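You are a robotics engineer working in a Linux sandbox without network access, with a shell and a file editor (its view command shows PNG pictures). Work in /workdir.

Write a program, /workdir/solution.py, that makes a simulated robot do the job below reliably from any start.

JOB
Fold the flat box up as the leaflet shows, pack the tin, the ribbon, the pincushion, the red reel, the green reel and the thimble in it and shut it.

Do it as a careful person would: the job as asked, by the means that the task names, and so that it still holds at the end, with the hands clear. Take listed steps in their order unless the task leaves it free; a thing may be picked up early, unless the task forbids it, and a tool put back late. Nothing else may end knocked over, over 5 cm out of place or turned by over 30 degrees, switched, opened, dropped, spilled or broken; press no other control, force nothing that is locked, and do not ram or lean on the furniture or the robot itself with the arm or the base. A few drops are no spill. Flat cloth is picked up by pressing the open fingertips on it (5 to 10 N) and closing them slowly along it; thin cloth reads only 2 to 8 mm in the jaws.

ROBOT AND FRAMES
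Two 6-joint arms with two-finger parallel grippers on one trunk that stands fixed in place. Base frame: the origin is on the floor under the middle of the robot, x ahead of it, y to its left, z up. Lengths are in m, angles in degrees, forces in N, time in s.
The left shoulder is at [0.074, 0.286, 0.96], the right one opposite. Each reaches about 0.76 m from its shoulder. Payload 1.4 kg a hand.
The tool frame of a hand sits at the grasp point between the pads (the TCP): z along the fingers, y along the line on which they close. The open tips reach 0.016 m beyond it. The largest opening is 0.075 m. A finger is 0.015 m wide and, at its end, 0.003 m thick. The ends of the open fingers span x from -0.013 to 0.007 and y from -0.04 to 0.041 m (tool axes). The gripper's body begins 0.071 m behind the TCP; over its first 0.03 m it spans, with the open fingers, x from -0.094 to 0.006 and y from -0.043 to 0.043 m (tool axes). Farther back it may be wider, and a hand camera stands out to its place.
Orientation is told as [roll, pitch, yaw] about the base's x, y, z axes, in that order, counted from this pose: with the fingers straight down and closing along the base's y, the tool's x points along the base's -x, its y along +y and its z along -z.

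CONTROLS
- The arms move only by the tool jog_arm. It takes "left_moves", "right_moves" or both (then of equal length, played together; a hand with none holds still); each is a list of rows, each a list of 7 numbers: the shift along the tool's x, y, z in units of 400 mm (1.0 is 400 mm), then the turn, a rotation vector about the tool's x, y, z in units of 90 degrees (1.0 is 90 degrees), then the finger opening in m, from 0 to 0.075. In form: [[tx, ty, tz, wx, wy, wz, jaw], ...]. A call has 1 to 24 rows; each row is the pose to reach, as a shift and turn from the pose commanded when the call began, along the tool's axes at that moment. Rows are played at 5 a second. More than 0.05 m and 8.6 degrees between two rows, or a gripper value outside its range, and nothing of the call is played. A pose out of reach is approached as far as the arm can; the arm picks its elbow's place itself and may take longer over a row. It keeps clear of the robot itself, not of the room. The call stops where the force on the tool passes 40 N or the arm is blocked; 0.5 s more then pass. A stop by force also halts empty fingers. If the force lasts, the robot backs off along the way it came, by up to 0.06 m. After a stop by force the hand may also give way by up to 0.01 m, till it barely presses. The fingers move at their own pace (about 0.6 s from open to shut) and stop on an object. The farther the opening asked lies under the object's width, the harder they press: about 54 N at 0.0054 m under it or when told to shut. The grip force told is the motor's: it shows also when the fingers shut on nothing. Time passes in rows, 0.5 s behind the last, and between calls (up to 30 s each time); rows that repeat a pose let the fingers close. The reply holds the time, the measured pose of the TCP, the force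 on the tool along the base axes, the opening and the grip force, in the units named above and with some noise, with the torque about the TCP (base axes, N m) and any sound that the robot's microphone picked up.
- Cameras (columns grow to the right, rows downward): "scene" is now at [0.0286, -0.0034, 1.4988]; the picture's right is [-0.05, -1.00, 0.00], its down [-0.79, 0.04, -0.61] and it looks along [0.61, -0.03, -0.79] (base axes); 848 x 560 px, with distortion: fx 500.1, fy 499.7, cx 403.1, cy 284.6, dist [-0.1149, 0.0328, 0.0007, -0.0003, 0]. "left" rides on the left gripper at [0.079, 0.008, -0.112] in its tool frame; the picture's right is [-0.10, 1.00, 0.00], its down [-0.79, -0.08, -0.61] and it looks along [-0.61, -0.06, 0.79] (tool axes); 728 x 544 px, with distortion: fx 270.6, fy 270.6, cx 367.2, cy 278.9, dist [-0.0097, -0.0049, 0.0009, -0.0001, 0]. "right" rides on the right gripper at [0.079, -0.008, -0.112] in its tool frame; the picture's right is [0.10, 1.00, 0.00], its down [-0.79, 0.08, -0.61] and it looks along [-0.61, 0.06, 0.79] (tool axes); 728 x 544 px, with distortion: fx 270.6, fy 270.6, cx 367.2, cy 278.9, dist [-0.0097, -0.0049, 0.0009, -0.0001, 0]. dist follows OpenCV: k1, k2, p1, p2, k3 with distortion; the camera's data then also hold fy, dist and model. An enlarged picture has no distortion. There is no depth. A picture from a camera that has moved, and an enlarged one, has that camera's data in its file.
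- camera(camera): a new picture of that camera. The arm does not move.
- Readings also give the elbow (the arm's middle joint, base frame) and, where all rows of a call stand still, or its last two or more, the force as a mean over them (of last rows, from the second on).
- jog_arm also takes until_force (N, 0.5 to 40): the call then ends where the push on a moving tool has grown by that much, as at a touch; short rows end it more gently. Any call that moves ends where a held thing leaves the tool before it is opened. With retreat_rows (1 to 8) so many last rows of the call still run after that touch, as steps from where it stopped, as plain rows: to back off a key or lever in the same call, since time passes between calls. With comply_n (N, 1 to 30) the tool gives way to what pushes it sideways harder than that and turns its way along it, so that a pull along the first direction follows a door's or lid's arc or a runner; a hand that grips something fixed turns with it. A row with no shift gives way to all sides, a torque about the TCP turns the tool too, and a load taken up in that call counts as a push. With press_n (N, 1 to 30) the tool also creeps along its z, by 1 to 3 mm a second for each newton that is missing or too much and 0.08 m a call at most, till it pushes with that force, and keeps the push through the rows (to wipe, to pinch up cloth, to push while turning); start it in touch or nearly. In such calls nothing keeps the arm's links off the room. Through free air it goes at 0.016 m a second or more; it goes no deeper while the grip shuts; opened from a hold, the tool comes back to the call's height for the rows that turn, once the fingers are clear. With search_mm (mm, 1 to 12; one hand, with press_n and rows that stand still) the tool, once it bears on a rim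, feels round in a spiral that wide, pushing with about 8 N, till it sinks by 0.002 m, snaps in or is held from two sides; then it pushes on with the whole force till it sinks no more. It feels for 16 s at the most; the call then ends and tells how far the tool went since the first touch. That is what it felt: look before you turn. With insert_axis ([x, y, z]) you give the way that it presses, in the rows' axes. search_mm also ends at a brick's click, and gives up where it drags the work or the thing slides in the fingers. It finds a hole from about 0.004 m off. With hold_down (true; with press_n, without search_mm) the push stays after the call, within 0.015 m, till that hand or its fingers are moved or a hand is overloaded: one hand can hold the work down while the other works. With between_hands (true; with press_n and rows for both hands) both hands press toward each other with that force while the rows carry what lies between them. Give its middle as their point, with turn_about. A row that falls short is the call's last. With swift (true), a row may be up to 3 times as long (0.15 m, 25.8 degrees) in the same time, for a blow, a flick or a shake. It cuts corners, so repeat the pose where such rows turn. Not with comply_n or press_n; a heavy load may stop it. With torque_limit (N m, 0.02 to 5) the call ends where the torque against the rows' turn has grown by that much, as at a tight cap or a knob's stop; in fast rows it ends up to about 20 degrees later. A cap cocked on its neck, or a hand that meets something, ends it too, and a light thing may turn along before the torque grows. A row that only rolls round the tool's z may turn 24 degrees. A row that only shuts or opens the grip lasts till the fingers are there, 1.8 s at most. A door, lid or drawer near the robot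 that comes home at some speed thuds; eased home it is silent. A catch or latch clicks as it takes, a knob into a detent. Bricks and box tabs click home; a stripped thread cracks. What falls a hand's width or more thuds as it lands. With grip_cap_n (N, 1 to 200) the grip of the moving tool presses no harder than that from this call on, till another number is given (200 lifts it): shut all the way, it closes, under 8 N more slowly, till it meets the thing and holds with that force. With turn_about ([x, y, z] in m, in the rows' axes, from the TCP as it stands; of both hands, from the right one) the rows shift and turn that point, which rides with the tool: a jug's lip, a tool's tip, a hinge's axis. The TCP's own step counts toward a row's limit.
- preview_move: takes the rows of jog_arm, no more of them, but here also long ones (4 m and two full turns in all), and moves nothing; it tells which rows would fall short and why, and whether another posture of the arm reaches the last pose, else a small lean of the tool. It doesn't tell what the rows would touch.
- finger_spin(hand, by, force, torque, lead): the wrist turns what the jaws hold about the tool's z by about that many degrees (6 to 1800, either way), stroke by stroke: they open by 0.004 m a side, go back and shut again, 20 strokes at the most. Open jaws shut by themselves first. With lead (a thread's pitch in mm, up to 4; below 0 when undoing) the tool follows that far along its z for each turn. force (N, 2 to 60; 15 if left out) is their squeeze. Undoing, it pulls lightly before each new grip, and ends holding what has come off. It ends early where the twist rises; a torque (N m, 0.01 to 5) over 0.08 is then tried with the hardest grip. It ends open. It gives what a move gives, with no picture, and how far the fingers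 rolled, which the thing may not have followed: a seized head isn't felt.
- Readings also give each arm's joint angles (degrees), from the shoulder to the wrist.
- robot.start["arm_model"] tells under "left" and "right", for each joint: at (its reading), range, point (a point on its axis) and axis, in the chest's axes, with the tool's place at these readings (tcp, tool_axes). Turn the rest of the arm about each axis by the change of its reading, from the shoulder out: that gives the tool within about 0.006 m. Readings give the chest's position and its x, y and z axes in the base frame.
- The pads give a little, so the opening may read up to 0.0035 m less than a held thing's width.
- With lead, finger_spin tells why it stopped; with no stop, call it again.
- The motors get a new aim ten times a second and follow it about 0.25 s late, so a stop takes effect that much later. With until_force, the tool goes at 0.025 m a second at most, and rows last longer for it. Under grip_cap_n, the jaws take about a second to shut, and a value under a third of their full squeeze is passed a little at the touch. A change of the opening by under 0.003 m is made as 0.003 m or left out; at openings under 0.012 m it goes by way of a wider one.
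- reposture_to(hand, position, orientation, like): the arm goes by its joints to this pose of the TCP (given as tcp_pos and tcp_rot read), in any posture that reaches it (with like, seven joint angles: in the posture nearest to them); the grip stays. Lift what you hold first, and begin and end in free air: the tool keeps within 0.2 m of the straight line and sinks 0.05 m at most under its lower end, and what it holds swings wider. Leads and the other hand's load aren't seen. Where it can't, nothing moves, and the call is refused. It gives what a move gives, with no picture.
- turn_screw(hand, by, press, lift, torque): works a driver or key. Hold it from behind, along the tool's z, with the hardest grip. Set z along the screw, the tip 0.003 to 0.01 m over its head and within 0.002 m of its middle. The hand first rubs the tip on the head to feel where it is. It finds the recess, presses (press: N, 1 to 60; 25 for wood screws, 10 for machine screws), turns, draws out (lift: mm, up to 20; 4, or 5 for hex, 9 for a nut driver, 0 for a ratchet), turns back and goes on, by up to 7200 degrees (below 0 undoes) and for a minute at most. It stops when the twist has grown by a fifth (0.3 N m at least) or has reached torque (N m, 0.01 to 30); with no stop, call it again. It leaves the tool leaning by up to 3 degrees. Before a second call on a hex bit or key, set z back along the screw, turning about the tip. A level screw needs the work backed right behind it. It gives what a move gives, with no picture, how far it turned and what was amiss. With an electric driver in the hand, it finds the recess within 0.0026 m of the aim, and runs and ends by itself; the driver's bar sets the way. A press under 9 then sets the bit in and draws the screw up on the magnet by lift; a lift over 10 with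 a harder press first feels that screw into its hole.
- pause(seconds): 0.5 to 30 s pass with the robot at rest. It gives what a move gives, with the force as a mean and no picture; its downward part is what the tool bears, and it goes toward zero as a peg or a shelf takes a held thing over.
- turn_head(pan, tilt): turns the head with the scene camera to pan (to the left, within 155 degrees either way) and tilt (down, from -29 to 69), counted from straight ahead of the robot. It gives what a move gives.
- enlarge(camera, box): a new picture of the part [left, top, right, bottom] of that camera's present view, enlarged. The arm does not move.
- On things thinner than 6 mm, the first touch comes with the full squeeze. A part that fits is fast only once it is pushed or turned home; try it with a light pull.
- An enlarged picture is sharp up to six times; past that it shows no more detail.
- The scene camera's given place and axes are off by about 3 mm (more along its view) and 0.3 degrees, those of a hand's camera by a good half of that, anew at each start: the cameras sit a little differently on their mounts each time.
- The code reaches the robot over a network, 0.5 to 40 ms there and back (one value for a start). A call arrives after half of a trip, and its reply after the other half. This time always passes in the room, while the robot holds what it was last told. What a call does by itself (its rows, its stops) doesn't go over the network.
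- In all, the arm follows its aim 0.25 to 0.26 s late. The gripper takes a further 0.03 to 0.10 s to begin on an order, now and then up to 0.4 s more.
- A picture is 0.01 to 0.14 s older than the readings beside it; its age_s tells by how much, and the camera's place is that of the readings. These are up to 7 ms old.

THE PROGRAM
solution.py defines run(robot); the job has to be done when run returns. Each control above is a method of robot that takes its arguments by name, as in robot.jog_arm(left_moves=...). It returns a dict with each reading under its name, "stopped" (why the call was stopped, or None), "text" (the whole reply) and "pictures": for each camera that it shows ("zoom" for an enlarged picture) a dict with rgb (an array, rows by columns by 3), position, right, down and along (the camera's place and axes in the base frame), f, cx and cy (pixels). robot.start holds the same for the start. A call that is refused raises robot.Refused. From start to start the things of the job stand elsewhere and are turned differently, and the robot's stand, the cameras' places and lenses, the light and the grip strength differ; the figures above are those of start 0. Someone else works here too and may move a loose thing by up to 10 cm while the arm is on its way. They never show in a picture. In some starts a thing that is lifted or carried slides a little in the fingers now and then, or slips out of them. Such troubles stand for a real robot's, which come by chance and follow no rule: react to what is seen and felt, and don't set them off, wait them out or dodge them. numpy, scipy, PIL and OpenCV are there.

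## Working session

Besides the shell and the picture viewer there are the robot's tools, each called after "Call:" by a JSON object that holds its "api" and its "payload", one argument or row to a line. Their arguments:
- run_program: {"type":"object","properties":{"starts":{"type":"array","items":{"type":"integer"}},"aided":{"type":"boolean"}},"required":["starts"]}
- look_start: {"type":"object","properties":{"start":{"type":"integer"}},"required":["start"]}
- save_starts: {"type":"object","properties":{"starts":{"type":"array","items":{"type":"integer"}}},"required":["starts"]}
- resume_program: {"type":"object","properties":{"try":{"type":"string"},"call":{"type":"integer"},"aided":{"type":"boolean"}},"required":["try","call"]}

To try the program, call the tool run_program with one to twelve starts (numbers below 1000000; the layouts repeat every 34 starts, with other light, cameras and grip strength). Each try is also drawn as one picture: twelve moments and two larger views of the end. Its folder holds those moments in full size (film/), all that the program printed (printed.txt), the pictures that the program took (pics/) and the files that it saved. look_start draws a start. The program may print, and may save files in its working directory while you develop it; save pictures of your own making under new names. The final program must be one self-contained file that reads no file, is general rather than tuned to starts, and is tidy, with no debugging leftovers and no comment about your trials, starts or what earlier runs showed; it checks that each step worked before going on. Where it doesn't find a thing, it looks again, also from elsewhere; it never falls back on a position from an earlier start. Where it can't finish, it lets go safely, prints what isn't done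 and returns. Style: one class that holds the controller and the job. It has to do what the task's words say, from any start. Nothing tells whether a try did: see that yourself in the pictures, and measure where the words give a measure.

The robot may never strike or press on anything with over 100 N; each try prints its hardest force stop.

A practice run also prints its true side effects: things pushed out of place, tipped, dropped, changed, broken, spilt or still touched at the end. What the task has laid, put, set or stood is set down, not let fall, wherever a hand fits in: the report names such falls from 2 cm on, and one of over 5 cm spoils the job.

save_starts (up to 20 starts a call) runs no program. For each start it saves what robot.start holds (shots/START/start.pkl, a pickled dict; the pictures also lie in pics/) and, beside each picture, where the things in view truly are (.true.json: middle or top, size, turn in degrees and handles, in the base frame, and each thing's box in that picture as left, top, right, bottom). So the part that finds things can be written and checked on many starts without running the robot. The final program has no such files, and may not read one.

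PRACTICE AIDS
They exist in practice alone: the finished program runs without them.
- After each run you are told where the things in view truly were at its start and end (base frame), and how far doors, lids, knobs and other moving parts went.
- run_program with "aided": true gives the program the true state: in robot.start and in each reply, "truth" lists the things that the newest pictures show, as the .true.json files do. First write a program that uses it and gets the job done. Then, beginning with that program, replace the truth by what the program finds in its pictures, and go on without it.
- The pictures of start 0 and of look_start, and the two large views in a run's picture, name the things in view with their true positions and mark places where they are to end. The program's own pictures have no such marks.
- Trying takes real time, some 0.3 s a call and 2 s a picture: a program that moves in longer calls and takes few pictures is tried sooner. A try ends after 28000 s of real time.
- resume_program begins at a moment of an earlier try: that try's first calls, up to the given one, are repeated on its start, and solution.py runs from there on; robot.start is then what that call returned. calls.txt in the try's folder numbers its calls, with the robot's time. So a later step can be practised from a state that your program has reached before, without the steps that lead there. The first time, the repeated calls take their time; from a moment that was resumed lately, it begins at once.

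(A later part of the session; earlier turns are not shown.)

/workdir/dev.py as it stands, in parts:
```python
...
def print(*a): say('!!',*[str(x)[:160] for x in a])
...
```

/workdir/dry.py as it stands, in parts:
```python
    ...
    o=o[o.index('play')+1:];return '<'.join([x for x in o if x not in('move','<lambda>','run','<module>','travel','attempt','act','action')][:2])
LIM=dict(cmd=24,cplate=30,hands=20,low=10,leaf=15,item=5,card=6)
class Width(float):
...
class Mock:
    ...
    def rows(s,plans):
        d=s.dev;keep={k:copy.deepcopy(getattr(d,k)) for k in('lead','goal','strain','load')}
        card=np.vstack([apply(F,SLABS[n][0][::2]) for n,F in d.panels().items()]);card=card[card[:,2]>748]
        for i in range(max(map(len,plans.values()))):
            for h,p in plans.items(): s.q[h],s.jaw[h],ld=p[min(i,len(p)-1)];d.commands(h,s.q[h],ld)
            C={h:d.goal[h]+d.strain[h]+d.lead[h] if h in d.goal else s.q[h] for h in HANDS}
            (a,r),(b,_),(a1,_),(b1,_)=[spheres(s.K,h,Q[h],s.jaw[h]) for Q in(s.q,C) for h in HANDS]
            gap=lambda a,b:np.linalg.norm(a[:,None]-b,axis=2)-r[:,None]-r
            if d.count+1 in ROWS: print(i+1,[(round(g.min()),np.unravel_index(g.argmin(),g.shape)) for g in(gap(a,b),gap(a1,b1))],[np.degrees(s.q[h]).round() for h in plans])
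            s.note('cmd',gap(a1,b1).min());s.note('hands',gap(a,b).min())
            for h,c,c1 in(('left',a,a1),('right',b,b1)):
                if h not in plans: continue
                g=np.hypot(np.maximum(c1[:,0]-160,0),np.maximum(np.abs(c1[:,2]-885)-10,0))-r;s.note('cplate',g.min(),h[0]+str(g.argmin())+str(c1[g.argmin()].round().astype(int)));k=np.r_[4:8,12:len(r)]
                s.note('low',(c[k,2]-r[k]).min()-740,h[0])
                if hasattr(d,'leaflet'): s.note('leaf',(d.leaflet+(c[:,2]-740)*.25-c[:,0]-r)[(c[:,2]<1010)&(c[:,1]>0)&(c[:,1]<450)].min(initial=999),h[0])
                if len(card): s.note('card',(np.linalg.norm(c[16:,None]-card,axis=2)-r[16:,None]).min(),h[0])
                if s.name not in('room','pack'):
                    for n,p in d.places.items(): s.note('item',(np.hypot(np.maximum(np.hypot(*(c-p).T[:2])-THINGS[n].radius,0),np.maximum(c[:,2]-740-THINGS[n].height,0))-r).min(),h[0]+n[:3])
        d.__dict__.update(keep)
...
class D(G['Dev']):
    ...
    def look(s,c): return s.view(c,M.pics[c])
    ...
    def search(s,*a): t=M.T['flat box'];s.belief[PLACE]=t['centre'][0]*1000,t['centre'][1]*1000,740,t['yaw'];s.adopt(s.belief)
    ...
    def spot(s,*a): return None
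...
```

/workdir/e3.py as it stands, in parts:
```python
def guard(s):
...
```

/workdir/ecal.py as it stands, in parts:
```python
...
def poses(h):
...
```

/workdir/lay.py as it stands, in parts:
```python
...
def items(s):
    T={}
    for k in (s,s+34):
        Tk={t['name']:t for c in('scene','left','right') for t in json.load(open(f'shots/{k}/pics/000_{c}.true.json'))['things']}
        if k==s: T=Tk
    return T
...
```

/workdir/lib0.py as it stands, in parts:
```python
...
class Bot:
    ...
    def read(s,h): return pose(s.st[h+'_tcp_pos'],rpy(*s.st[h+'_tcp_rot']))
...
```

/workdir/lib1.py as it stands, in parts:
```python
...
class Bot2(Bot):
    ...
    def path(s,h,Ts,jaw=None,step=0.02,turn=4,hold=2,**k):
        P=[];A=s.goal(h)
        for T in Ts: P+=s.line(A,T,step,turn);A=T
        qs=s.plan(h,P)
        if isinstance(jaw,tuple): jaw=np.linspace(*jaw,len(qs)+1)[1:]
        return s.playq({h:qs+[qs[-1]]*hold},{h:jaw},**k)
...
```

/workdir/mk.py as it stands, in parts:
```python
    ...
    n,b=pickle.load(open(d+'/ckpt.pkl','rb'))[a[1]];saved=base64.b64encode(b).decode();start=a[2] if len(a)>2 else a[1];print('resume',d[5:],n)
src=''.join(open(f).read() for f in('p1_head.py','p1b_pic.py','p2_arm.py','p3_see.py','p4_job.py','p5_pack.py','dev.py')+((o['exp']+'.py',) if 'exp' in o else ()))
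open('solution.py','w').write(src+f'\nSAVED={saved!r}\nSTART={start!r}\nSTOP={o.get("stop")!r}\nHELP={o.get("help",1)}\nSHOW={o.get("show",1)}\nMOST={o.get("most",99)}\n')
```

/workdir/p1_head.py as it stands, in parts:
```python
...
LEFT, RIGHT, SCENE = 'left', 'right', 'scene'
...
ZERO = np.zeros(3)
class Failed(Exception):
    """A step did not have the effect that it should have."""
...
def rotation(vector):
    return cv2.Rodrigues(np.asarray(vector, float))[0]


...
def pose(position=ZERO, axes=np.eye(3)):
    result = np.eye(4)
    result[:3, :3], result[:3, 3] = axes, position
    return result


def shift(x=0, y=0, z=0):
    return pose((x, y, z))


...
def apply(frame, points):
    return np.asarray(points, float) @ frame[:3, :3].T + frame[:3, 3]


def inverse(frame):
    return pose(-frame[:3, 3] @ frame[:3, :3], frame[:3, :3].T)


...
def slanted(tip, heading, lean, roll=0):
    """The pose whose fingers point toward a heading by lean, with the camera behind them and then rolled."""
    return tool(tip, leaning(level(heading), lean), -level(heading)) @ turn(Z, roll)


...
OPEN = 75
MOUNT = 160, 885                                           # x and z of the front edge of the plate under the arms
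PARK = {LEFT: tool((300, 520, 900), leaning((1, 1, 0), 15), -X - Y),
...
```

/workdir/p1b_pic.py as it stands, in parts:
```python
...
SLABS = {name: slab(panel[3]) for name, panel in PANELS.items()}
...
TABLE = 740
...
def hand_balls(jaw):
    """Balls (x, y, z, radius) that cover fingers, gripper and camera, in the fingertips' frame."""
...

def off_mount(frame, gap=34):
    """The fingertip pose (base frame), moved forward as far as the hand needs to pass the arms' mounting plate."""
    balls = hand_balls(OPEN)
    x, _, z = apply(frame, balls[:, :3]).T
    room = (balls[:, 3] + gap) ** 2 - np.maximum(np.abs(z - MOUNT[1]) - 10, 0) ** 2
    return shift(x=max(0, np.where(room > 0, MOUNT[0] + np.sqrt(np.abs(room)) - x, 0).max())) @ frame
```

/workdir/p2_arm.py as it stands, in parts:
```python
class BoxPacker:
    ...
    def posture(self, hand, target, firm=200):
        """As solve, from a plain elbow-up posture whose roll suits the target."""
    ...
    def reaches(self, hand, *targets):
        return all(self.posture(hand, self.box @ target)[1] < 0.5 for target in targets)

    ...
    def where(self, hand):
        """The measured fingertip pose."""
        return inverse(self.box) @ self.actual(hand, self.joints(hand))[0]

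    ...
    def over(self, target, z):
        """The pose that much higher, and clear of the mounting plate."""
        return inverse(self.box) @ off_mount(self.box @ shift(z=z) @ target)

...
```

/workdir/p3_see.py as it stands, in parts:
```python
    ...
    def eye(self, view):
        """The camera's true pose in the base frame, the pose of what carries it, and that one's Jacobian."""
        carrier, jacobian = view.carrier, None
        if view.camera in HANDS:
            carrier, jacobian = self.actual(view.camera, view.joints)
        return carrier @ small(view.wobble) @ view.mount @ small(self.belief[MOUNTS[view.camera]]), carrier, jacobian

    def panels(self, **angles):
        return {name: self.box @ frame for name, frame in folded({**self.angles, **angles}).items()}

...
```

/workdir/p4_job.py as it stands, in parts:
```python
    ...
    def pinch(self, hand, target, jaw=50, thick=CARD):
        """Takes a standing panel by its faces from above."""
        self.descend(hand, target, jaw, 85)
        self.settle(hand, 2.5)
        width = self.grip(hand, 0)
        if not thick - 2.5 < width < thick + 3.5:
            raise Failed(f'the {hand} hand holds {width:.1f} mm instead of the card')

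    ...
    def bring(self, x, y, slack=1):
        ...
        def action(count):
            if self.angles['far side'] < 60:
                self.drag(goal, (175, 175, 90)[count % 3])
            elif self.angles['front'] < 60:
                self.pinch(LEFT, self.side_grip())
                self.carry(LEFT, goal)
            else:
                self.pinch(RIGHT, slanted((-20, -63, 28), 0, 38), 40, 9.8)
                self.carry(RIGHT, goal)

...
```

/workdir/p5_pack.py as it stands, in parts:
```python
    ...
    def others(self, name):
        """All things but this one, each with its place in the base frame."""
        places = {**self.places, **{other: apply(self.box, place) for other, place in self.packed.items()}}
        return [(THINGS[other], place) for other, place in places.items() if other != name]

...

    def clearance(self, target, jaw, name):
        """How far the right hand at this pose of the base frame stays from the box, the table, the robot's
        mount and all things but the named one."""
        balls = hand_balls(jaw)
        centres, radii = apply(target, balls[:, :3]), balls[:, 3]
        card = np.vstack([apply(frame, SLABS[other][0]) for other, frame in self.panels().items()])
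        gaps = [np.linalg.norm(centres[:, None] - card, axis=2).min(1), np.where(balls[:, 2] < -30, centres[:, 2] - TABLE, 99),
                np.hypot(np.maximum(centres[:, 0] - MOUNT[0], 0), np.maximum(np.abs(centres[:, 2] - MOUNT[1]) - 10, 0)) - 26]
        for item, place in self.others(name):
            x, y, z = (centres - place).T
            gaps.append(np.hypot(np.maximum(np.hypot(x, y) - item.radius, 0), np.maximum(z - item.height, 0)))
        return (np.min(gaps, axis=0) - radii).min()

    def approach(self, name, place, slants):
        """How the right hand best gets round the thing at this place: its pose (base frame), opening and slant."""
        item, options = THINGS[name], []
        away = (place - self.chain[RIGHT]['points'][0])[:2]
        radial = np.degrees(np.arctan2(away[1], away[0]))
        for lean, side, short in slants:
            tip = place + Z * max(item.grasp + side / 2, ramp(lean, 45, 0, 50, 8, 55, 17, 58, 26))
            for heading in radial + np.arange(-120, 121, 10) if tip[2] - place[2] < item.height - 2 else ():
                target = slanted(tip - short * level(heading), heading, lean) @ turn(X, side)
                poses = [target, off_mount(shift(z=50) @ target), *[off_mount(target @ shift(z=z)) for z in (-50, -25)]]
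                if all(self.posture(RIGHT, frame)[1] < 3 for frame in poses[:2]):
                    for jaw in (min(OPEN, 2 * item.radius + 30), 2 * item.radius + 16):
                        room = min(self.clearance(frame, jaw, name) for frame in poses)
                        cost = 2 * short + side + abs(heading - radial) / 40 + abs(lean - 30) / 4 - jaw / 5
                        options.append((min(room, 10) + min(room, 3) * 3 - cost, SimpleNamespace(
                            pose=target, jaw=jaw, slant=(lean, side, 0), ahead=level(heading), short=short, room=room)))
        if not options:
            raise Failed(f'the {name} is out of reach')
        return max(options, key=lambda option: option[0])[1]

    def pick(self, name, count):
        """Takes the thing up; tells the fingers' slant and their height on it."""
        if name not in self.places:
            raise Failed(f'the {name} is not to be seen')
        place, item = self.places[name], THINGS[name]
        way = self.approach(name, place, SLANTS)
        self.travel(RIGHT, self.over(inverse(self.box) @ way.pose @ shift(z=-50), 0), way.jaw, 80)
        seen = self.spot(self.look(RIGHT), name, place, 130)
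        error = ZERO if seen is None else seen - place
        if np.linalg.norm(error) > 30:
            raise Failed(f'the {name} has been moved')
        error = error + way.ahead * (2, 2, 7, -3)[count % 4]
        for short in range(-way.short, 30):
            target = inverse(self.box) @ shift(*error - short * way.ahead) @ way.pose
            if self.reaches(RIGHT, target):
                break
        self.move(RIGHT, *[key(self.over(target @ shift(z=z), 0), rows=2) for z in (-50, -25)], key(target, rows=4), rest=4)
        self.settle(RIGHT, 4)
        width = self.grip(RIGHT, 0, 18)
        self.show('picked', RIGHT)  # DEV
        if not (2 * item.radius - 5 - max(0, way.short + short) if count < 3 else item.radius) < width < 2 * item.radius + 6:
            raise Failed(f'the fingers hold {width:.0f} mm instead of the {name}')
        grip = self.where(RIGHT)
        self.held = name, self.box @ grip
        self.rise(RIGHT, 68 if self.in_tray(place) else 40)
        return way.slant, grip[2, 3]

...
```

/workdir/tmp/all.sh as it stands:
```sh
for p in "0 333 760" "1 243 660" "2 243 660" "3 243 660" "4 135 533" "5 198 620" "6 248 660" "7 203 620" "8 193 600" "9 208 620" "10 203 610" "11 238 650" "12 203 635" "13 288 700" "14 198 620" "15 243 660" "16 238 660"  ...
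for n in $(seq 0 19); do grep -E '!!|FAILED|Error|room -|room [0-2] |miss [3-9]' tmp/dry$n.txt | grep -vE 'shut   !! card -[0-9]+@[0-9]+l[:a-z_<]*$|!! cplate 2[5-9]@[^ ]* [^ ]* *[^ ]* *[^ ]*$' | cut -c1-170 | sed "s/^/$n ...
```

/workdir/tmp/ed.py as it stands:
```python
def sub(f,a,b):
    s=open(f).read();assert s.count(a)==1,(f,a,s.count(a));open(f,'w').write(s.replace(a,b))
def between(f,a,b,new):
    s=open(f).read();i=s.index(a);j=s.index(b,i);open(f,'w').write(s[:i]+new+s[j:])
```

```bash
cd /workdir && cat > tmp/guard.py <<'E'
import pickle,numpy as np,re,sys
G={};exec(''.join(open(f).read() for f in('p1_head.py','p1b_pic.py')),G);globals().update(G)
chain,R=pickle.load(open('runs/067_start4/guard.pkl','rb'))
def links(h,q):
    c=chain[h];T=np.eye(4);P=[];A=[]
    for p,a,d in zip(c['points'],c['axes'],q-c['zero']):
        P.append(apply(T,p));A.append(T[:3,:3]@a);Rr=rotation(a*d);T=T@pose(p-Rr@p,Rr)
    return T@c['tip'],P,A
for h,y,z,o,Q,t in R:
    m=re.search(r'row (\d+): ([^;]*); short by ([\d.]+)',t)
    if not m:
        T,P,A=links(h,Q[-1]);print(h[0],y,z,o,'ok to',T[0,3].round());continue
    i=int(m[1])-1;T,P,A=links(h,Q[i]);sh=float(m[3])*1000
    b=hand_balls(30);c=apply(T,b[:,:3]);c[:,0]+=sh
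    g=np.hypot(np.maximum(c[:,0]-160,0),np.maximum(np.abs(c[:,2]-885)-10,0))-b[:,3]
    print(h[0],y,z,o,'x=%.0f'%(T[0,3]+sh),m[2][-6:],'ball',g.argmin(),'%.0f'%g.min(),'w4',(P[4]+sh*X).round().astype(int),'w3',(P[3]+sh*X).round().astype(int))
E
python3 tmp/guard.py
```

```text
r -170 760 (0, 0, 0) x=175 s body ball 28 -18 w4 [ 246 -142  940] w3 [ 216 -168 1013]
r -170 760 (0, 15, 0) x=295 s body ball 28 -4 w4 [ 321 -149  953] w3 [ 273 -177 1016]
r -170 760 (0, 28, 0) x=321 s body ball 28 25 w4 [ 303 -148  954] w3 [ 247 -185 1005]
r -170 760 (0, 38, 0) x=331 s body ball 29 49 w4 [ 279 -148  948] w3 [ 220 -191  989]
r -170 760 (0, 50, 0) x=317 s body ball 27 25 w4 [ 228 -146  932] w3 [ 171 -201  962]
r -170 760 (45, 30, 0) x=277 s body ball 28 30 w4 [ 269 -190  955] w3 [ 207 -224 1000]
r -170 760 (90, 30, 0) x=229 s body ball 24 23 w4 [ 262 -206  945] w3 [ 211 -230 1007]
r -170 760 (75, 46, -30) x=266 s body ball 24 22 w4 [ 253 -256  927] w3 [ 186 -272  975]
r -170 760 (90, 45, 50) x=245 s body ball 28 48 w4 [ 315 -273  909] w3 [ 267 -278  978]
r -170 760 (30, 10, 0) x=215 s body ball 28 -18 w4 [ 252 -138  951] w3 [ 213 -172 1016]
r -170 760 (60, 10, -60) x=269 s body ball 24 26 w4 [ 262 -134  947] w3 [ 223 -168 1013]
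r -170 830 (0, 0, 0) x=175 s body ball 9 7 w4 [ 246 -143 1010] w3 [ 215 -169 1084]
r -170 830 (0, 15, 0) x=180 s body ball 9 -5 w4 [ 198 -138 1022] w3 [ 166 -179 1088]
r -170 830 (0, 28, 0) x=187 s body ball 9 -13 w4 [ 159 -135 1019] w3 [ 132 -185 1081]
r -170 830 (0, 38, 0) x=196 s body ball 28 -18 w4 [ 133 -133 1010] w3 [ 112 -188 1069]
r -170 830 (0, 50, 0) x=336 s body ball 28 14 w4 [ 248 -150 1004] w3 [ 187 -200 1032]
r -170 830 (45, 30, 0) x=216 s body ball 28 -13 w4 [ 204 -185 1027] w3 [ 149 -231 1071]
r -170 830 (90, 30, 0) x=214 s body ball 8 13 w4 [ 247 -206 1017] w3 [ 196 -232 1078]
r -170 830 (75, 46, -30) x=235 s body ball 12 7 w4 [ 221 -255 1000] w3 [ 153 -274 1046]
r -170 830 (90, 45, 50) x=199 s body ball 28 -18 w4 [ 268 -272  981] w3 [ 218 -279 1049]
r -170 830 (30, 10, 0) x=200 s body ball 8 7 w4 [ 235 -137 1022] w3 [ 198 -173 1087]
r -170 830 (60, 10, -60) x=224 s body ball 14 -6 w4 [ 213 -131 1019] w3 [ 179 -170 1084]
r 40 760 (0, 0, 0) x=174 s body ball 28 -15 w4 [232  79 943] w3 [ 216   42 1016]
r 40 760 (0, 15, 0) x=289 s body ball 28 -10 w4 [304  76 952] w3 [ 277   33 1019]
r 40 760 (0, 28, 0) x=319 s body ball 28 22 w4 [291  75 951] w3 [ 262   25 1011]
r 40 760 (0, 38, 0) x=331 s body ball 29 47 w4 [272  75 943] w3 [241  19 998]
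r 40 760 (0, 50, 0) x=332 s body ball 27 40 w4 [236  75 927] w3 [208  13 975]
r 40 760 (45, 30, 0) x=277 s body ball 28 28 w4 [257  35 958] w3 [ 222  -27 1002]
r 40 760 (90, 30, 0) x=228 s body ball 24 24 w4 [246  20 956] w3 [ 212  -41 1003]
r 40 760 (75, 46, -30) x=266 s body ball 24 23 w4 [235 -28 939] w3 [193 -97 963]
r 40 760 (90, 45, 50) x=245 s body ball 28 45 w4 [297 -41 930] w3 [246 -98 965]
r 40 760 (88, 40, -70) x=273 s body ball 23 31 w4 [249 -33 931] w3 [206 -95 967]
r 40 760 (30, 10, 0) x=214 s body ball 28 -18 w4 [239  83 953] w3 [ 218   37 1019]
r 40 760 (60, 10, -60) x=271 s body ball 24 27 w4 [252  86 950] w3 [ 230   38 1016]
r 40 830 (0, 0, 0) x=173 s body ball 4 5 w4 [ 231   78 1013] w3 [ 215   40 1086]
r 40 830 (0, 15, 0) x=180 s body ball 9 -3 w4 [ 188   79 1021] w3 [ 173   34 1091]
r 40 830 (0, 28, 0) x=187 s body ball 9 -11 w4 [ 149   80 1017] w3 [ 139   33 1085]
r 40 830 (0, 38, 0) x=194 s body ball 28 -18 w4 [ 124   81 1006] w3 [ 116   32 1074]
r 40 830 (0, 50, 0) x=336 s body ball 28 12 w4 [241  74 998] w3 [ 212   12 1046]
r 40 830 (45, 30, 0) x=214 s body ball 28 -11 w4 [ 189   36 1028] w3 [ 165  -30 1074]
r 40 830 (90, 30, 0) x=211 s body ball 8 11 w4 [ 228   19 1027] w3 [ 196  -43 1074]
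r 40 830 (75, 46, -30) x=234 s body ball 12 8 w4 [ 201  -28 1011] w3 [ 165 -101 1033]
r 40 830 (90, 45, 50) x=197 s body ball 28 -18 w4 [ 246  -41 1003] w3 [ 202 -105 1033]
r 40 830 (88, 40, -70) x=253 s body ball 24 -1 w4 [ 228  -34 1002] w3 [ 188  -99 1037]
r 40 830 (30, 10, 0) x=199 s body ball 8 8 w4 [ 223   82 1023] w3 [ 204   35 1090]
r 40 830 (60, 10, -60) x=221 s body ball 14 -3 w4 [ 199   86 1021] w3 [ 181   37 1086]
r 160 760 (0, 0, 0) x=174 s body ball 28 -13 w4 [229 200 945] w3 [ 217  161 1018]
r 160 760 (0, 15, 0) x=286 s body ball 28 -13 w4 [297 197 953] w3 [ 277  153 1021]
r 160 760 (0, 28, 0) x=320 s body ball 28 20 w4 [289 197 951] w3 [ 266  146 1014]
r 160 760 (0, 38, 0) x=330 s body ball 28 45 w4 [268 197 943] w3 [ 245  142 1001]
r 160 760 (0, 50, 0) x=334 s body ball 27 43 w4 [236 198 926] w3 [216 137 980]
r 160 760 (45, 30, 0) x=277 s body ball 28 26 w4 [253 156 959] w3 [ 227   91 1005]
r 160 760 (90, 30, 0) x=228 s body ball 24 24 w4 [242 141 959] w3 [ 216   75 1004]
r 160 760 (75, 46, -30) x=266 s body ball 24 22 w4 [231  93 942] w3 [200  18 964]
r 160 760 (90, 45, 50) x=245 s body ball 28 43 w4 [292  81 934] w3 [252  13 963]
r 160 760 (88, 40, -70) x=273 s body ball 23 30 w4 [244  88 934] w3 [212  18 967]
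r 160 760 (30, 10, 0) x=216 s body ball 28 -18 w4 [238 204 954] w3 [ 222  156 1021]
r 160 760 (60, 10, -60) x=270 s body ball 24 25 w4 [248 207 952] w3 [ 230  157 1017]
r 160 830 (0, 0, 0) x=175 s body ball 4 8 w4 [ 230  198 1015] w3 [ 217  159 1088]
r 160 830 (0, 15, 0) x=180 s body ball 9 -2 w4 [ 184  199 1022] w3 [ 174  155 1093]
r 160 830 (0, 28, 0) x=186 s body ball 9 -9 w4 [ 147  200 1017] w3 [ 140  154 1087]
r 160 830 (0, 38, 0) x=193 s body ball 28 -18 w4 [ 122  200 1007] w3 [ 117  154 1076]
r 160 830 (0, 50, 0) x=335 s body ball 28 10 w4 [238 196 996] w3 [ 217  136 1050]
r 160 830 (45, 30, 0) x=212 s body ball 28 -9 w4 [ 185  157 1029] w3 [ 167   90 1076]
r 160 830 (90, 30, 0) x=211 s body ball 8 10 w4 [ 224  140 1030] w3 [ 199   73 1074]
r 160 830 (75, 46, -30) x=232 s body ball 12 8 w4 [ 196   93 1013] w3 [ 170   16 1034]
r 160 830 (90, 45, 50) x=198 s body ball 28 -18 w4 [ 242   80 1006] w3 [ 209    8 1032]
r 160 830 (88, 40, -70) x=248 s body ball 14 -3 w4 [ 217   88 1005] w3 [ 190   15 1037]
r 160 830 (30, 10, 0) x=198 s body ball 8 8 w4 [ 219  203 1024] w3 [ 205  155 1092]
r 160 830 (60, 10, -60) x=222 s body ball 14 -1 w4 [ 197  207 1023] w3 [ 184  156 1088]
l 290 760 (0, 6, 0) x=222 s body ball 28 -18 w4 [282 287 946] w3 [ 235  290 1016]
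l 290 760 (0, 30, 0) x=323 s body ball 28 31 w4 [302 288 955] w3 [231 292 999]
l 290 760 (-90, 25, 0) x=227 s body ball 22 21 w4 [265 336 936] w3 [ 231  330 1013]
l 290 760 (-90, 0, 0) x=227 s body ball 22 26 w4 [263 236 939] w3 [ 225  248 1013]
l 290 760 (90, 0, 0) x=227 s body ball 24 26 w4 [265 339 939] w3 [ 225  332 1013]
l 290 760 (-90, 47, -90) x=271 s body ball 28 13 w4 [343 439 864] w3 [340 437 948]
l 290 830 (0, 6, 0) x=248 s body ball 28 40 w4 [ 308  288 1017] w3 [ 260  290 1086]
l 290 830 (0, 30, 0) x=262 s body ball 28 -13 w4 [ 241  287 1027] w3 [ 170  293 1071]
l 290 830 (-90, 25, 0) x=214 s body ball 9 13 w4 [ 252  337 1007] w3 [ 219  330 1084]
l 290 830 (-90, 0, 0) x=211 s body ball 9 10 w4 [ 247  235 1010] w3 [ 210  249 1084]
l 290 830 (90, 0, 0) x=211 s body ball 8 11 w4 [ 249  340 1010] w3 [ 210  331 1084]
l 290 830 (-90, 47, -90) x=173 s body ball 17 4 w4 [240 444 930] w3 [ 246  449 1014]
l 180 760 (0, 6, 0) x=187 s body ball 28 -18 w4 [239 152 946] w3 [ 204  182 1016]
l 180 760 (0, 30, 0) x=324 s body ball 28 30 w4 [300 160 953] w3 [ 241  195 1002]
l 180 760 (-90, 25, 0) x=227 s body ball 22 22 w4 [261 199 948] w3 [ 212  224 1012]
l 180 760 (-90, 0, 0) x=228 s body ball 22 27 w4 [255 108 940] w3 [ 227  137 1014]
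l 180 760 (90, 0, 0) ok to 231.0
l 180 760 (-90, 47, -90) x=270 s body ball 28 13 w4 [350 313 879] w3 [313 311 955]
l 180 830 (0, 6, 0) x=177 s body ball 8 2 w4 [ 228  152 1017] w3 [ 194  183 1087]
l 180 830 (0, 30, 0) x=189 s body ball 8 -14 w4 [ 154  145 1018] w3 [ 127  196 1079]
l 180 830 (-90, 25, 0) x=214 s body ball 9 13 w4 [ 246  198 1020] w3 [ 198  227 1082]
l 180 830 (-90, 0, 0) x=212 s body ball 9 11 w4 [ 237  108 1011] w3 [ 211  138 1084]
l 180 830 (90, 0, 0) ok to 230.0
l 180 830 (-90, 47, -90) x=213 s body ball 28 7 w4 [292 313 950] w3 [ 257  311 1026]
```

```bash
cd /workdir && cat > tmp/guard2.py <<'E'
import pickle,numpy as np,re,sys
exec(open('tmp/guard.py').read().split('for h,y,z,o,Q,t in R')[0])
D=[]
for h,y,z,o,Q,t in R:
    m=re.search(r'row (\d+): ([^;]*); short by ([\d.]+)',t)
    if not m: continue
    i=int(m[1])-1;sh=float(m[3])*1000
    Ts=[links(h,q)[0] for q in Q[:i]];T=links(h,Q[i])[0];T[0,3]+=sh
    D.append((h,y,z,o,Ts,T))
b=hand_balls(30)
for Z0 in (830,840,850,860,870,880):
    print('Z0',Z0)
    def gap(T):
        c=apply(T,b[:,:3]);return np.hypot(np.maximum(c[:,0]-160,0),np.maximum(c[:,2]-Z0,0))-b[:,3]
    print(' '.join('%d:%.0f/%.0f'%(gap(T).argmin(),gap(T).min(),min([gap(t).min() for t in Ts]+[99])) for h,y,z,o,Ts,T in D if y==40 or y==180))
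E
python3 tmp/guard2.py
```

```text
Z0 830
9:6/8 28:21/21 28:-2/-3 28:-3/4 28:-9/-4 28:-5/-5 8:27/27 14:34/35 28:-5/-1 24:15/20 8:20/23 14:32/28 1:9/13 1:15/21 1:20/19 3:24/25 28:5/6 2:34/36 0:29/35 4:40/43 0:25/26 14:45/46 0:25/23 2:35/41 8:11/13 28:-2/4 9:26/29 11:27/28 28:7/8 0:11/13 0:22/20 3:31/27 3:29/26 4:46/44
Z0 840
8:6/8 28:11/11 28:-4/-5 28:-3/4 28:-9/-4 28:-5/-5 18:25/24 24:30/31 28:-5/-1 24:14/20 8:20/20 24:29/26 0:7/11 0:13/20 3:16/15 3:18/20 28:-2/-1 2:29/32 2:25/31 4:35/38 0:21/22 14:35/37 0:24/22 6:31/34 9:11/13 28:-2/4 16:23/26 16:26/27 28:1/2 1:11/13 2:16/15 3:27/23 3:24/22 4:45/43
Z0 850
8:6/8 28:1/1 28:-4/-5 28:-3/4 28:-9/-4 28:-5/-5 18:24/23 24:25/26 28:-5/-1 24:14/20 28:10/10 24:26/22 0:7/11 3:11/17 3:12/12 5:10/11 28:-4/-3 4:22/25 2:23/29 8:29/32 28:16/16 14:26/28 2:21/19 6:23/27 18:9/11 28:-2/4 16:22/25 16:23/24 28:-2/-1 2:10/12 4:11/10 3:25/21 3:23/20 8:44/42
Z0 860
8:6/8 28:-8/-9 28:-4/-5 28:-3/4 28:-9/-4 28:-5/-5 18:24/23 24:22/23 28:-5/-1 24:14/20 28:0/-0 24:24/20 0:7/11 5:8/13 5:5/4 5:3/4 28:-4/-3 4:17/20 4:19/25 8:24/27 28:6/6 14:17/20 4:18/16 6:16/21 28:6/5 28:-2/4 16:22/25 22:23/24 28:-2/-1 4:9/11 4:4/2 5:21/17 5:19/17 28:42/42
Z0 870
8:6/8 28:-13/-15 28:-4/-5 28:-3/4 28:-9/-4 28:-5/-5 18:24/23 24:22/23 28:-5/-1 24:14/20 28:-10/-10 24:24/20 5:6/10 5:3/9 5:-1/-1 28:-4/-6 28:-4/-3 4:14/14 4:17/23 10:20/23 28:-4/-4 14:9/12 4:14/12 6:12/17 28:-4/-5 28:-2/4 19:22/25 22:23/24 28:-2/-1 4:5/7 4:-0/-2 5:19/15 5:17/14 28:32/32
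Z0 880
28:0/-1 28:-13/-15 28:-4/-5 28:-3/4 28:-9/-4 28:-5/-5 18:24/23 24:22/23 28:-5/-1 24:14/20 28:-18/-18 24:24/20 4:5/9 4:2/8 4:-1/-2 28:-14/-16 28:-4/-3 28:4/4 8:16/21 18:15/18 28:-14/-14 14:3/8 4:13/11 6:11/12 28:-14/-15 28:-2/4 22:22/25 22:23/24 28:-2/-1 5:5/7 5:-0/-2 9:17/14 7:17/14 28:22/22
```

```bash
cd /workdir && for s in 3 14 34; do echo == $s; awk '/^# pack/{f=1} f' runs/066_start$s/dev.txt | cut -c1-150 | head -48; done
```

```text
== 3
# pack 1164 t1116
  1169 S (388,108,-1.4) off(-1,-0,1 y-0.6) c [0]
  1172 things tin[4 0] rib[4 0] pin[0 0] red[ 4 -2] gre[ 3 -1] thi[ 1 -1]
 > packing the tin 0 1172
   way tin [568. -54.] (30, 0, 0) 0 jaw 75 room 32 head 26
   seen [2.4 1. ]
   1182 picked r(188,-154,8.4) e(1,2,2) w46.5 f(-7,-3,2) top=87 inn=93 box(-1,-0,1 y-1 t0)
  1187 g r [ 1.1 -1.2 -0. ] off(0,-1,1 y-0.6)
   1196 set r(-44,25,10.7) e(-2,-3,-1) w46.5 f(1,-0,6) top=87 inn=93 box(-1,-1,1 y-1 t0)
  1209 S (384,107,-1.8) off(-1,-0,1 y-0.2) c [0]
  1212 things rib[4 0] pin[0 0] red[ 4 -2] gre[ 3 -1] thi[ 2 -1] in:tin[-41  23  12]
 > packing the ribbon 0 1212
   way ribbon [687. -71.] (40, 0, 0) 0 jaw 75 room 28 head 20
   seen [-26.5  90.3]
!! packing the ribbon: the ribbon has been moved
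  1222 S (384,107,-1.8) off(-1,-0,1 y-0.2) c [0]
  1225 things rib[3 1] pin[0 0] red[ 4 -2] gre[ 3 -1] thi[ 2 -1] in:tin[-41  23  12]
 > packing the ribbon 1 1225
   way ribbon [656.  16.] (50, 0, 0) 0 jaw 75 room 5 head 18
   seen [8.3 1.6]
   1235 picked r(285,-79,12.5) e(0,1,4) w44.4 f(-4,-2,2) inn=93 box(-1,-0,1 y-0 t0)
   way ribbon [595. -55.] (50, 0, 0) 0 jaw 75 room 5 head 25
   1242 set r(209,-157,10.3) e(-7,-1,-2) w44.4 f(-2,0,6) top=87 inn=93 box(-1,-0,1 y-0 t0)
  1253 S (384,107,-1.8) off(-1,-0,1 y-0.2) c [0]
  1256 things rib[3 0] pin[0 0] red[ 3 -2] gre[ 2 -1] thi[ 2 -1] in:tin[-41  23  12]
 > packing the ribbon 2 1256
   way ribbon [581. -60.] (30, 0, 0) 0 jaw 75 room 32 head 25
   seen [1.7 0.2]
   1266 picked r(213,-157,10.2) e(3,1,4) w44.1 f(-4,-2,2) top=87 inn=93 box(-1,-0,1 y-0 t0)
  1271 g r [ 2.  -0.6 -0. ] off(1,-1,1 y-0.2)
   1282 set r(-3,-22,11.9) e(-3,-4,-1) w44.1 f(-1,-1,6) top=87 inn=93 box(1,-1,1 y-0 t0)
  1295 S (384,107,-1.8) off(-1,-0,1 y-0.2) c [0]
  1298 things pin[0 0] red[ 3 -2] gre[ 2 -1] thi[ 2 -1] in:rib[ -2 -30  12]
 > packing the pincushion 0 1298
   way pincushion [395. -73.] (30, 0, 0) 0 jaw 75 room 24 head 34
   seen [-1.3 -2.2]
   stopped stopped in row 1 (right hand): the force on the tool passed its limit at 40 N (the readings are from after the stop); the commanded pose is
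   restate r(13,-184,7.7) e(-0,0,-0) w67.5 f(-1,-1,4)
!! packing the pincushion: the arm was stopped: stopped in row 1 (right hand): the force on the tool passed its limit at 40 N (the readings are from a
  1321 S (384,107,-1.8) off(-1,-0,1 y-0.2) c [0]
  1324 things pin[0 0] red[ 3 -2] gre[ 2 -1] thi[ 2 -1] in:rib[ -2 -30  12]
 > packing the pincushion 1 1324
   way pincushion [395. -73.] (30, 0, 0) 0 jaw 75 room 24 head 34
   seen [-0.9 -3. ]
   1340 picked r(23,-178,7.2) e(6,4,2) w44.8 f(-9,-3,13) top=87 inn=93 box(-1,-0,1 y-0 t0)
  1347 g r [0.1 0.1 0. ] off(-0,-0,1 y-0.5)
   1352 set r(39,25,10.8) e(-3,-3,1) w44.8 f(1,-0,6) top=87 inn=93 box(-0,-0,1 y-0 t0)
  1363 S (385,107,-1.6) off(-1,1,1 y-0.4) c [0]
== 14
# pack 1235 t1204
  1240 S (382,108,-5.3) off(-2,-1,1 y0.3) c [0]
  1243 things tin[ 2 -2] rib[ 3 -2] pin[ 0 -1] red[ 2 -2] gre[ 2 -1] thi[ 0 -1]
 > packing the tin 0 1243
   way tin [ 293. -184.] (30, 0, 0) 0 jaw 75 room 22 head 66
   seen [-1.3  5.6]
   stopped stopped in row 1 (right hand): the force on the tool passed its limit at 49 N (the readings are from after the stop); the commanded pose is
   restate r(-64,-298,7.2) e(0,0,0) w57.8 f(-0,0,2)
!! packing the tin: the arm was stopped: stopped in row 1 (right hand): the force on the tool passed its limit at 49 N (the readings are from after th
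  1266 S (382,108,-5.3) off(-2,-0,1 y0.3) c [0]
  1269 things tin[ 2 -2] rib[ 3 -2] pin[ 0 -1] red[ 2 -2] gre[ 3 -1] thi[ 0 -1]
 > packing the tin 1 1269
   way tin [ 293. -184.] (30, 0, 0) 0 jaw 75 room 22 head 66
   seen [-1.6  5.4]
   stopped stopped in row 3 (right hand): the force on the tool passed its limit at 42 N (the readings are from after the stop); the commanded pose is
   restate r(-70,-299,7.4) e(0,0,0) w73.4 f(-3,-1,7)
!! packing the tin: the arm was stopped: stopped in row 3 (right hand): the force on the tool passed its limit at 42 N (the readings are from after th
  1288 S (382,108,-5.3) off(-2,-0,1 y0.3) c [0]
  1291 things tin[ 2 -2] rib[ 3 -2] pin[ 0 -1] red[ 2 -2] gre[ 3 -1] thi[ 0 -1]
 > packing the tin 2 1291
   way tin [ 293. -184.] (30, 0, 0) 0 jaw 75 room 22 head 66
   seen [-1.3  6. ]
   stopped stopped in row 1 (right hand): the force on the tool passed its limit at 48 N (the readings are from after the stop); the commanded pose is
   restate r(-64,-292,7.1) e(0,0,0) w69.8 f(-0,-0,3)
!! packing the tin: the arm was stopped: stopped in row 1 (right hand): the force on the tool passed its limit at 48 N (the readings are from after th
  1314 S (382,108,-5.3) off(-2,-1,1 y0.3) c [0]
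  1317 things tin[ 2 -2] rib[ 3 -2] pin[ 0 -1] red[ 2 -2] gre[ 3 -1] thi[ 0 -1]
 > packing the tin 3 1317
   way tin [ 293. -184.] (30, 0, 0) 0 jaw 75 room 22 head 66
   seen [-1.4  5.9]
   stopped stopped in row 3 (right hand): the force on the tool passed its limit at 43 N (the readings are from after the stop); the commanded pose is
   restate r(-72,-303,7.5) e(0,-0,-0) w74.6 f(-3,-0,9)
!! packing the tin: the arm was stopped: stopped in row 3 (right hand): the force on the tool passed its limit at 43 N (the readings are from after th
  1336 S (382,108,-5.3) off(-2,-0,1 y0.3) c [0]
  1339 things tin[ 2 -2] rib[ 3 -2] pin[ 0 -1] red[ 2 -2] gre[ 3 -1] thi[ 0 -1]
 > packing the tin 4 1339
   way tin [ 293. -184.] (30, 0, 0) 0 jaw 75 room 22 head 66
   seen [-1.8  5. ]
   stopped stopped in row 1 (right hand): the force on the tool passed its limit at 55 N (the readings are from after the stop); the commanded pose is
   restate r(-68,-299,7.0) e(1,0,0) w67.7 f(-1,-1,3)
!! packing the tin: the arm was stopped: stopped in row 1 (right hand): the force on the tool passed its limit at 55 N (the readings are from after th
  1362 S (382,108,-5.3) off(-2,-0,1 y0.3) nw=94/99 c [0]
  1365 things tin[ 2 -2] rib[ 3 -2] pin[ 0 -1] red[ 2 -2] gre[ 3 -1] thi[ 0 -1]
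 > packing the tin 5 1365
   way tin [ 293. -184.] (30, 0, 0) 0 jaw 75 room 22 head 66
   seen [-1.7  5.2]
   stopped stopped in row 3 (right hand): the force on the tool passed its limit at 45 N (the readings are from after the stop); the commanded pose is
   restate r(-71,-300,7.5) e(1,0,-0) w74.8 f(-3,-1,8)
== 34
# pack 1063 t1036
  1068 S (436,61,0.1) off(-2,-1,1 y-0.1) c [0]
  1071 things tin[ 5 -1] rib[3 0] pin[0 1] red[3 0] gre[ 5 -1] thi[0 1]
 > packing the tin 0 1071
   way tin [ 685. -238.] (30, 0, 0) 0 jaw 75 room 32 head 6
   seen [5.  3.2]
   1087 picked r(255,-297,12.0) e(-0,-2,6) w46.7 f(2,2,7) inn=92 top=87 box(-2,-1,1 y-0 t0)
  1094 g r [ 1.4 -2.3 -0. ] off(-1,-3,1 y-0.2)
   1103 set r(-44,24,12.0) e(-2,-4,-3) w46.4 f(1,-0,4) inn=92 top=87 box(-2,-4,1 y-0 t0)
  1116 S (434,60,-0.0) off(-3,-1,1 y0.0) c [0]
  1119 things rib[3 0] pin[0 1] red[3 0] gre[ 5 -1] thi[0 2] in:tin[-40  29  12]
 > packing the ribbon 0 1119
   way ribbon [ 445. -177.] (30, 0, 0) 0 jaw 75 room 11 head -2
   seen [ 0.9 -0.3]
   1135 picked r(15,-238,7.9) e(1,-0,2) w45.1 f(-10,-0,13) inn=92 top=87 box(-3,-1,1 y0 t0)
  1142 g r [ 3.  -0.7 -0. ] off(0,-2,1 y0.1)
   1149 set r(-2,-21,10.8) e(-2,-3,-0) w45.1 f(-1,-1,7) inn=92 top=87 box(0,-2,1 y0 t0)
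  1162 S (434,61,-0.1) off(-3,-2,1 y0.1) c [0]
  1165 things pin[0 1] red[3 0] gre[ 5 -1] thi[1 1] in:rib[ -1 -21  12]
 > packing the pincushion 0 1165
   way pincushion [ 463. -254.] (30, 0, 0) 0 jaw 75 room 31 head 7
   seen [-0.7 -0.5]
   stopped stopped in row 1 (right hand): the force on the tool passed its limit at 40 N (the readings are from after the stop); the commanded pose is
   restate r(30,-315,8.8) e(0,-0,0) w44.6 f(-1,-0,4)
!! packing the pincushion: the arm was stopped: stopped in row 1 (right hand): the force on the tool passed its limit at 40 N (the readings are from a
  1188 S (434,61,-0.1) off(-3,-2,1 y0.1) top=73/87?? c [0]
  1191 things pin[0 1] red[3 0] gre[ 5 -1] thi[1 1] in:rib[ -1 -21  12]
 > packing the pincushion 1 1191
   way pincushion [ 463. -252.] (30, 0, 0) 0 jaw 75 room 31 head 7
   seen [ 0.  -0.4]
   1207 picked r(32,-313,7.4) e(-0,-1,2) w44.0 f(-13,-2,19) inn=92 top=87 box(-3,-2,1 y0 t0)
  1214 g r [ 2.5 -1.3  0. ] off(0,-3,1 y-0.2)
   1223 set r(40,26,10.8) e(-2,-2,0) w44.0 f(-2,-2,8) inn=92 top=87 box(0,-3,1 y-0 t0)
  1236 S (435,60,0.1) off(-3,-1,1 y-0.1) c [0]
  1239 things red[3 0] gre[ 5 -1] thi[1 1] in:pin[39 29 16]
 > packing the red reel 0 1239
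   way red reel [ 588. -192.] (30, 0, 0) 0 jaw 62 room 11 head 12
   seen [5.  1.5]
   1249 picked r(162,-250,12.9) e(2,1,1) w31.1 f(-5,-2,2) inn=92 top=87 box(-3,-1,1 y-0 t0)
  1254 g r [ 1.7 -2.3 -0. ] off(-1,-4,1 y-0.2)
   1265 set r(-52,-25,14.2) e(-2,-3,-2) w31.1 f(-0,-2,6) inn=92 top=87 box(-1,-4,1 y-0 t0)
  1278 S (434,60,-0.1) off(-2,-1,1 y0.1) c [0]
  1281 things gre[ 5 -1] thi[2 0] in:red[-49 -29  17]
 > packing the green reel 0 1281
   way green reel [ 792. -257.] (58, 0, 0) 0 jaw 62 room 0 head -7
   seen [75.4 -3.8]
!! packing the green reel: the green reel has been moved
  1291 S (434,60,-0.2) off(-2,-1,1 y0.2) top=72/87?? c [0]
```

```bash
cd /workdir && mkdir -p bak/r67 && cp p1_head.py p1b_pic.py p2_arm.py p3_see.py p4_job.py p5_pack.py bak/r67/ && python3 - <<'E'
import sys;sys.path.insert(0,'tmp')
from ed import *
sub('p1_head.py',"MOUNT = 160, 885                                           # x and z of the front edge of the plate under the arms",
 "TRUNK = 160, 850                                           # x of the front and z of the top of the block under the arms")
between('p1b_pic.py','def off_mount(',"    return shift(x=max(0, np.where(room > 0, MOUNT",'''def off_trunk(frame, gap=12):
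    """The fingertip pose (base frame), moved forward as far as the hand needs to pass the robot's trunk."""
    balls = hand_balls(OPEN)
    x, _, z = apply(frame, balls[:, :3]).T
    room = (balls[:, 3] + 22 * (balls[:, 0] <= 0) + gap) ** 2 - np.maximum(z - TRUNK[1], 0) ** 2
''')
sub('p1b_pic.py','MOUNT[0] + np.sqrt','TRUNK[0] + np.sqrt')
for f in('p2_arm.py','p5_pack.py'):
    s=open(f).read().replace('off_mount','off_trunk').replace('clear of the mounting plate','clear of the trunk');open(f,'w').write(s)
between('p5_pack.py','    def clearance(','        for item, place in self.others(name):\n            x, y, z','''    def clearance(self, target, jaw, name):
        """How far the right hand at this pose of the base frame stays from the box, the table and all things
        but the named one."""
        balls = hand_balls(jaw)
        centres, radii = apply(target, balls[:, :3]), balls[:, 3]
        card = np.vstack([apply(frame, SLABS[other][0]) for other, frame in self.panels().items()])
        gaps = [np.linalg.norm(centres[:, None] - card, axis=2).min(1), np.where(balls[:, 2] < -30, centres[:, 2] - TABLE, 99)]
''')
sub('p5_pack.py',"                if all(self.posture(RIGHT, frame)[1] < 3 for frame in poses[:2]):",
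"                if np.allclose(target, off_trunk(target)) and all(self.posture(RIGHT, frame)[1] < 3 for frame in poses[:2]):")
between('p5_pack.py','        seen = self.spot(self.look(RIGHT), name, place, 130)','        for short in range(-way.short, 30):','''        error = self.side_error(name, way) + way.ahead * (-2, -2, 4, -7)[count % 4]
''')
sub('p5_pack.py','    def pick(self, name, count):','''    def side_error(self, name, way):
        """How far beside its place the thing stands, as seen from the hand that is about to take it."""
        view, place = self.look(RIGHT), self.places[name]
        seen = self.spot(view, name, place, 130)
        if seen is None:
            return ZERO
        eye = self.eye(view)[0][:3, 3]
        error = (eye + (seen - eye) * ((place - eye) @ way.ahead) / ((seen - eye) @ way.ahead) - place) * (1, 1, 0)
        if np.linalg.norm(error) > 16 or way.slant[0] <= 40 and abs((seen - place) @ way.ahead) > 26:
            raise Failed(f'the {name} has been moved')
        return error

    def pick(self, name, count):''')
sub('p4_job.py',"""                self.pinch(RIGHT, slanted((-20, -63, 28), 0, 38), 40, 9.8)
""","""                grips = [slanted((-15, -63, 28), 0, lean) for lean in (15, 22, 30, 38)]
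                reached = [grip for grip in grips if self.reaches(RIGHT, shift(z=20) @ grip, inverse(self.box) @ goal @ grip)]
                self.pinch(RIGHT, (reached or grips[-1:])[0], 40, 9.8)
""")
sub('dry.py',"g=np.hypot(np.maximum(c1[:,0]-160,0),np.maximum(np.abs(c1[:,2]-885)-10,0))-r;","g=np.hypot(np.maximum(c1[:,0]-160,0),np.maximum(c1[:,2]-850,0))-r-np.r_[[12]*16,[25]*12,0,0,0,[15]*8];")
sub('dry.py',"cplate=30","cplate=5")
E
grep -n "MOUNT\b\|MOUNT\[" p*.py; sed -i 's/|!! cplate 2\[5-9\]@\[^ \]\* \[^ \]\* \*\[^ \]\* \*\[^ \]\*\$//' tmp/all.sh; cat tmp/all.sh | tail -1
python3 mk.py help=0 most=6 && time python3 dry.py 4 edge=135 leaflet=533 jx=-12 -v | cut -c1-200
```

```text
for n in $(seq 0 19); do grep -E '!!|FAILED|Error|room -|room [0-2] |miss [3-9]' tmp/dry$n.txt | grep -vE 'shut   !! card -[0-9]+@[0-9]+l[:a-z_<]*$' | cut -c1-170 | sed "s/^/$n /"; done
  bear   
  room   !! cplate 4@40r28[ 182 -289  840]:pick<succeeds
  place  low 57 item 33 
  far    cmd 36 hands 44 low 44 leaf 28 !! cplate -27@88r24[174  39 743]:hold<hold
  near   cmd 35 hands 33 low 42 card 17 leaf 39 !! cplate -18@175r28[155  -3 762]:hold<start
  ears   hands 21 cplate 42 low 28 leaf 34 card 57 
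  front  cmd 28 hands 40 low 38 card 39 !! cplate 1@434r28[179 164 821]:track<roll_front
  fw     cmd 39 hands 37 low 29 card 18 !! cplate -9@540r24[192 152 731]:hold<finish leaf 9@504l:tip_up<start
  nw     cmd 38 hands 32 low 46 card 16 !! cplate -2@607r28[176  40 821]:tip_up<start
  flap   cmd 37 hands 40 cplate 20 low 29 card 23 
  back   cplate 41 low 47 card 31 
pack FAILED packing the ribbon rib1 rib2 | 2 troubles, 803 calls 14 s
   restate r(-95,-389,197.3) e(-0,-0,0) w75.1 f(-1,-1,-1)
  edge 135 leaflet 533 far 348 near 390 [ 0.   0.   0.   0.   0.   0.  -0.   0.7  0.7 -0.1  0.  -0.   0.   0.7  0.7 -0.1 -0.  -0. ] None
 > making room 0 35
   way thimble [ 291. -164.] (30, 0, 0) 0 jaw 50 room 25 head 50
  move thimble [ 291. -164.  740.] [570. -70. 740.]
   way thimble [570. -70.] (30, 0, 0) 0 jaw 50 room 21 head 24
 > placing the box 0 59
  press [[392.0, 290.0], [423.0, -99.0]]
  at [336. 226. 740.  -0.]
 > folding the far side 0 81
 > folding the far side 1 111
 > folding the near side 0 150
 > placing the box 0 150
  at [378. 226. 740.   0.]
 > folding the near side 1 202
 > folding the near back ear 0 241
 > folding the far back ear 0 281
 > folding the near front ear 0 319
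 > folding the far front ear 0 357
 > folding the front wall 0 397
 > folding the far wing 0 463
 > placing the box 0 463
  at [378. 100. 740.   0.]
 > folding the far wing 1 515
 > placing the box 0 515
  at [336. 100. 740.   0.]
 > folding the near wing 0 572
 > placing the box 0 572
 > folding the near wing 1 624
 > folding the flap 0 665
 > folding the flap 1 695
 > folding the back wall 0 728
 > packing the tin 0 767
  move tin [ 439. -204.  740.] [336. 128. 740.]
   way tin [ 439. -204.] (30, 0, 0) 0 jaw 75 room 39 head 14
 > packing the ribbon 0 795
  move ribbon [ 207. -166.  740.] [378.  82. 740.]
!! packing the ribbon: the ribbon is out of reach
 > packing the ribbon 1 799
 > packing the ribbon 2 803
FAILED packing the ribbon
real	0m14.649s
user	0m14.368s
sys	0m0.584s
```

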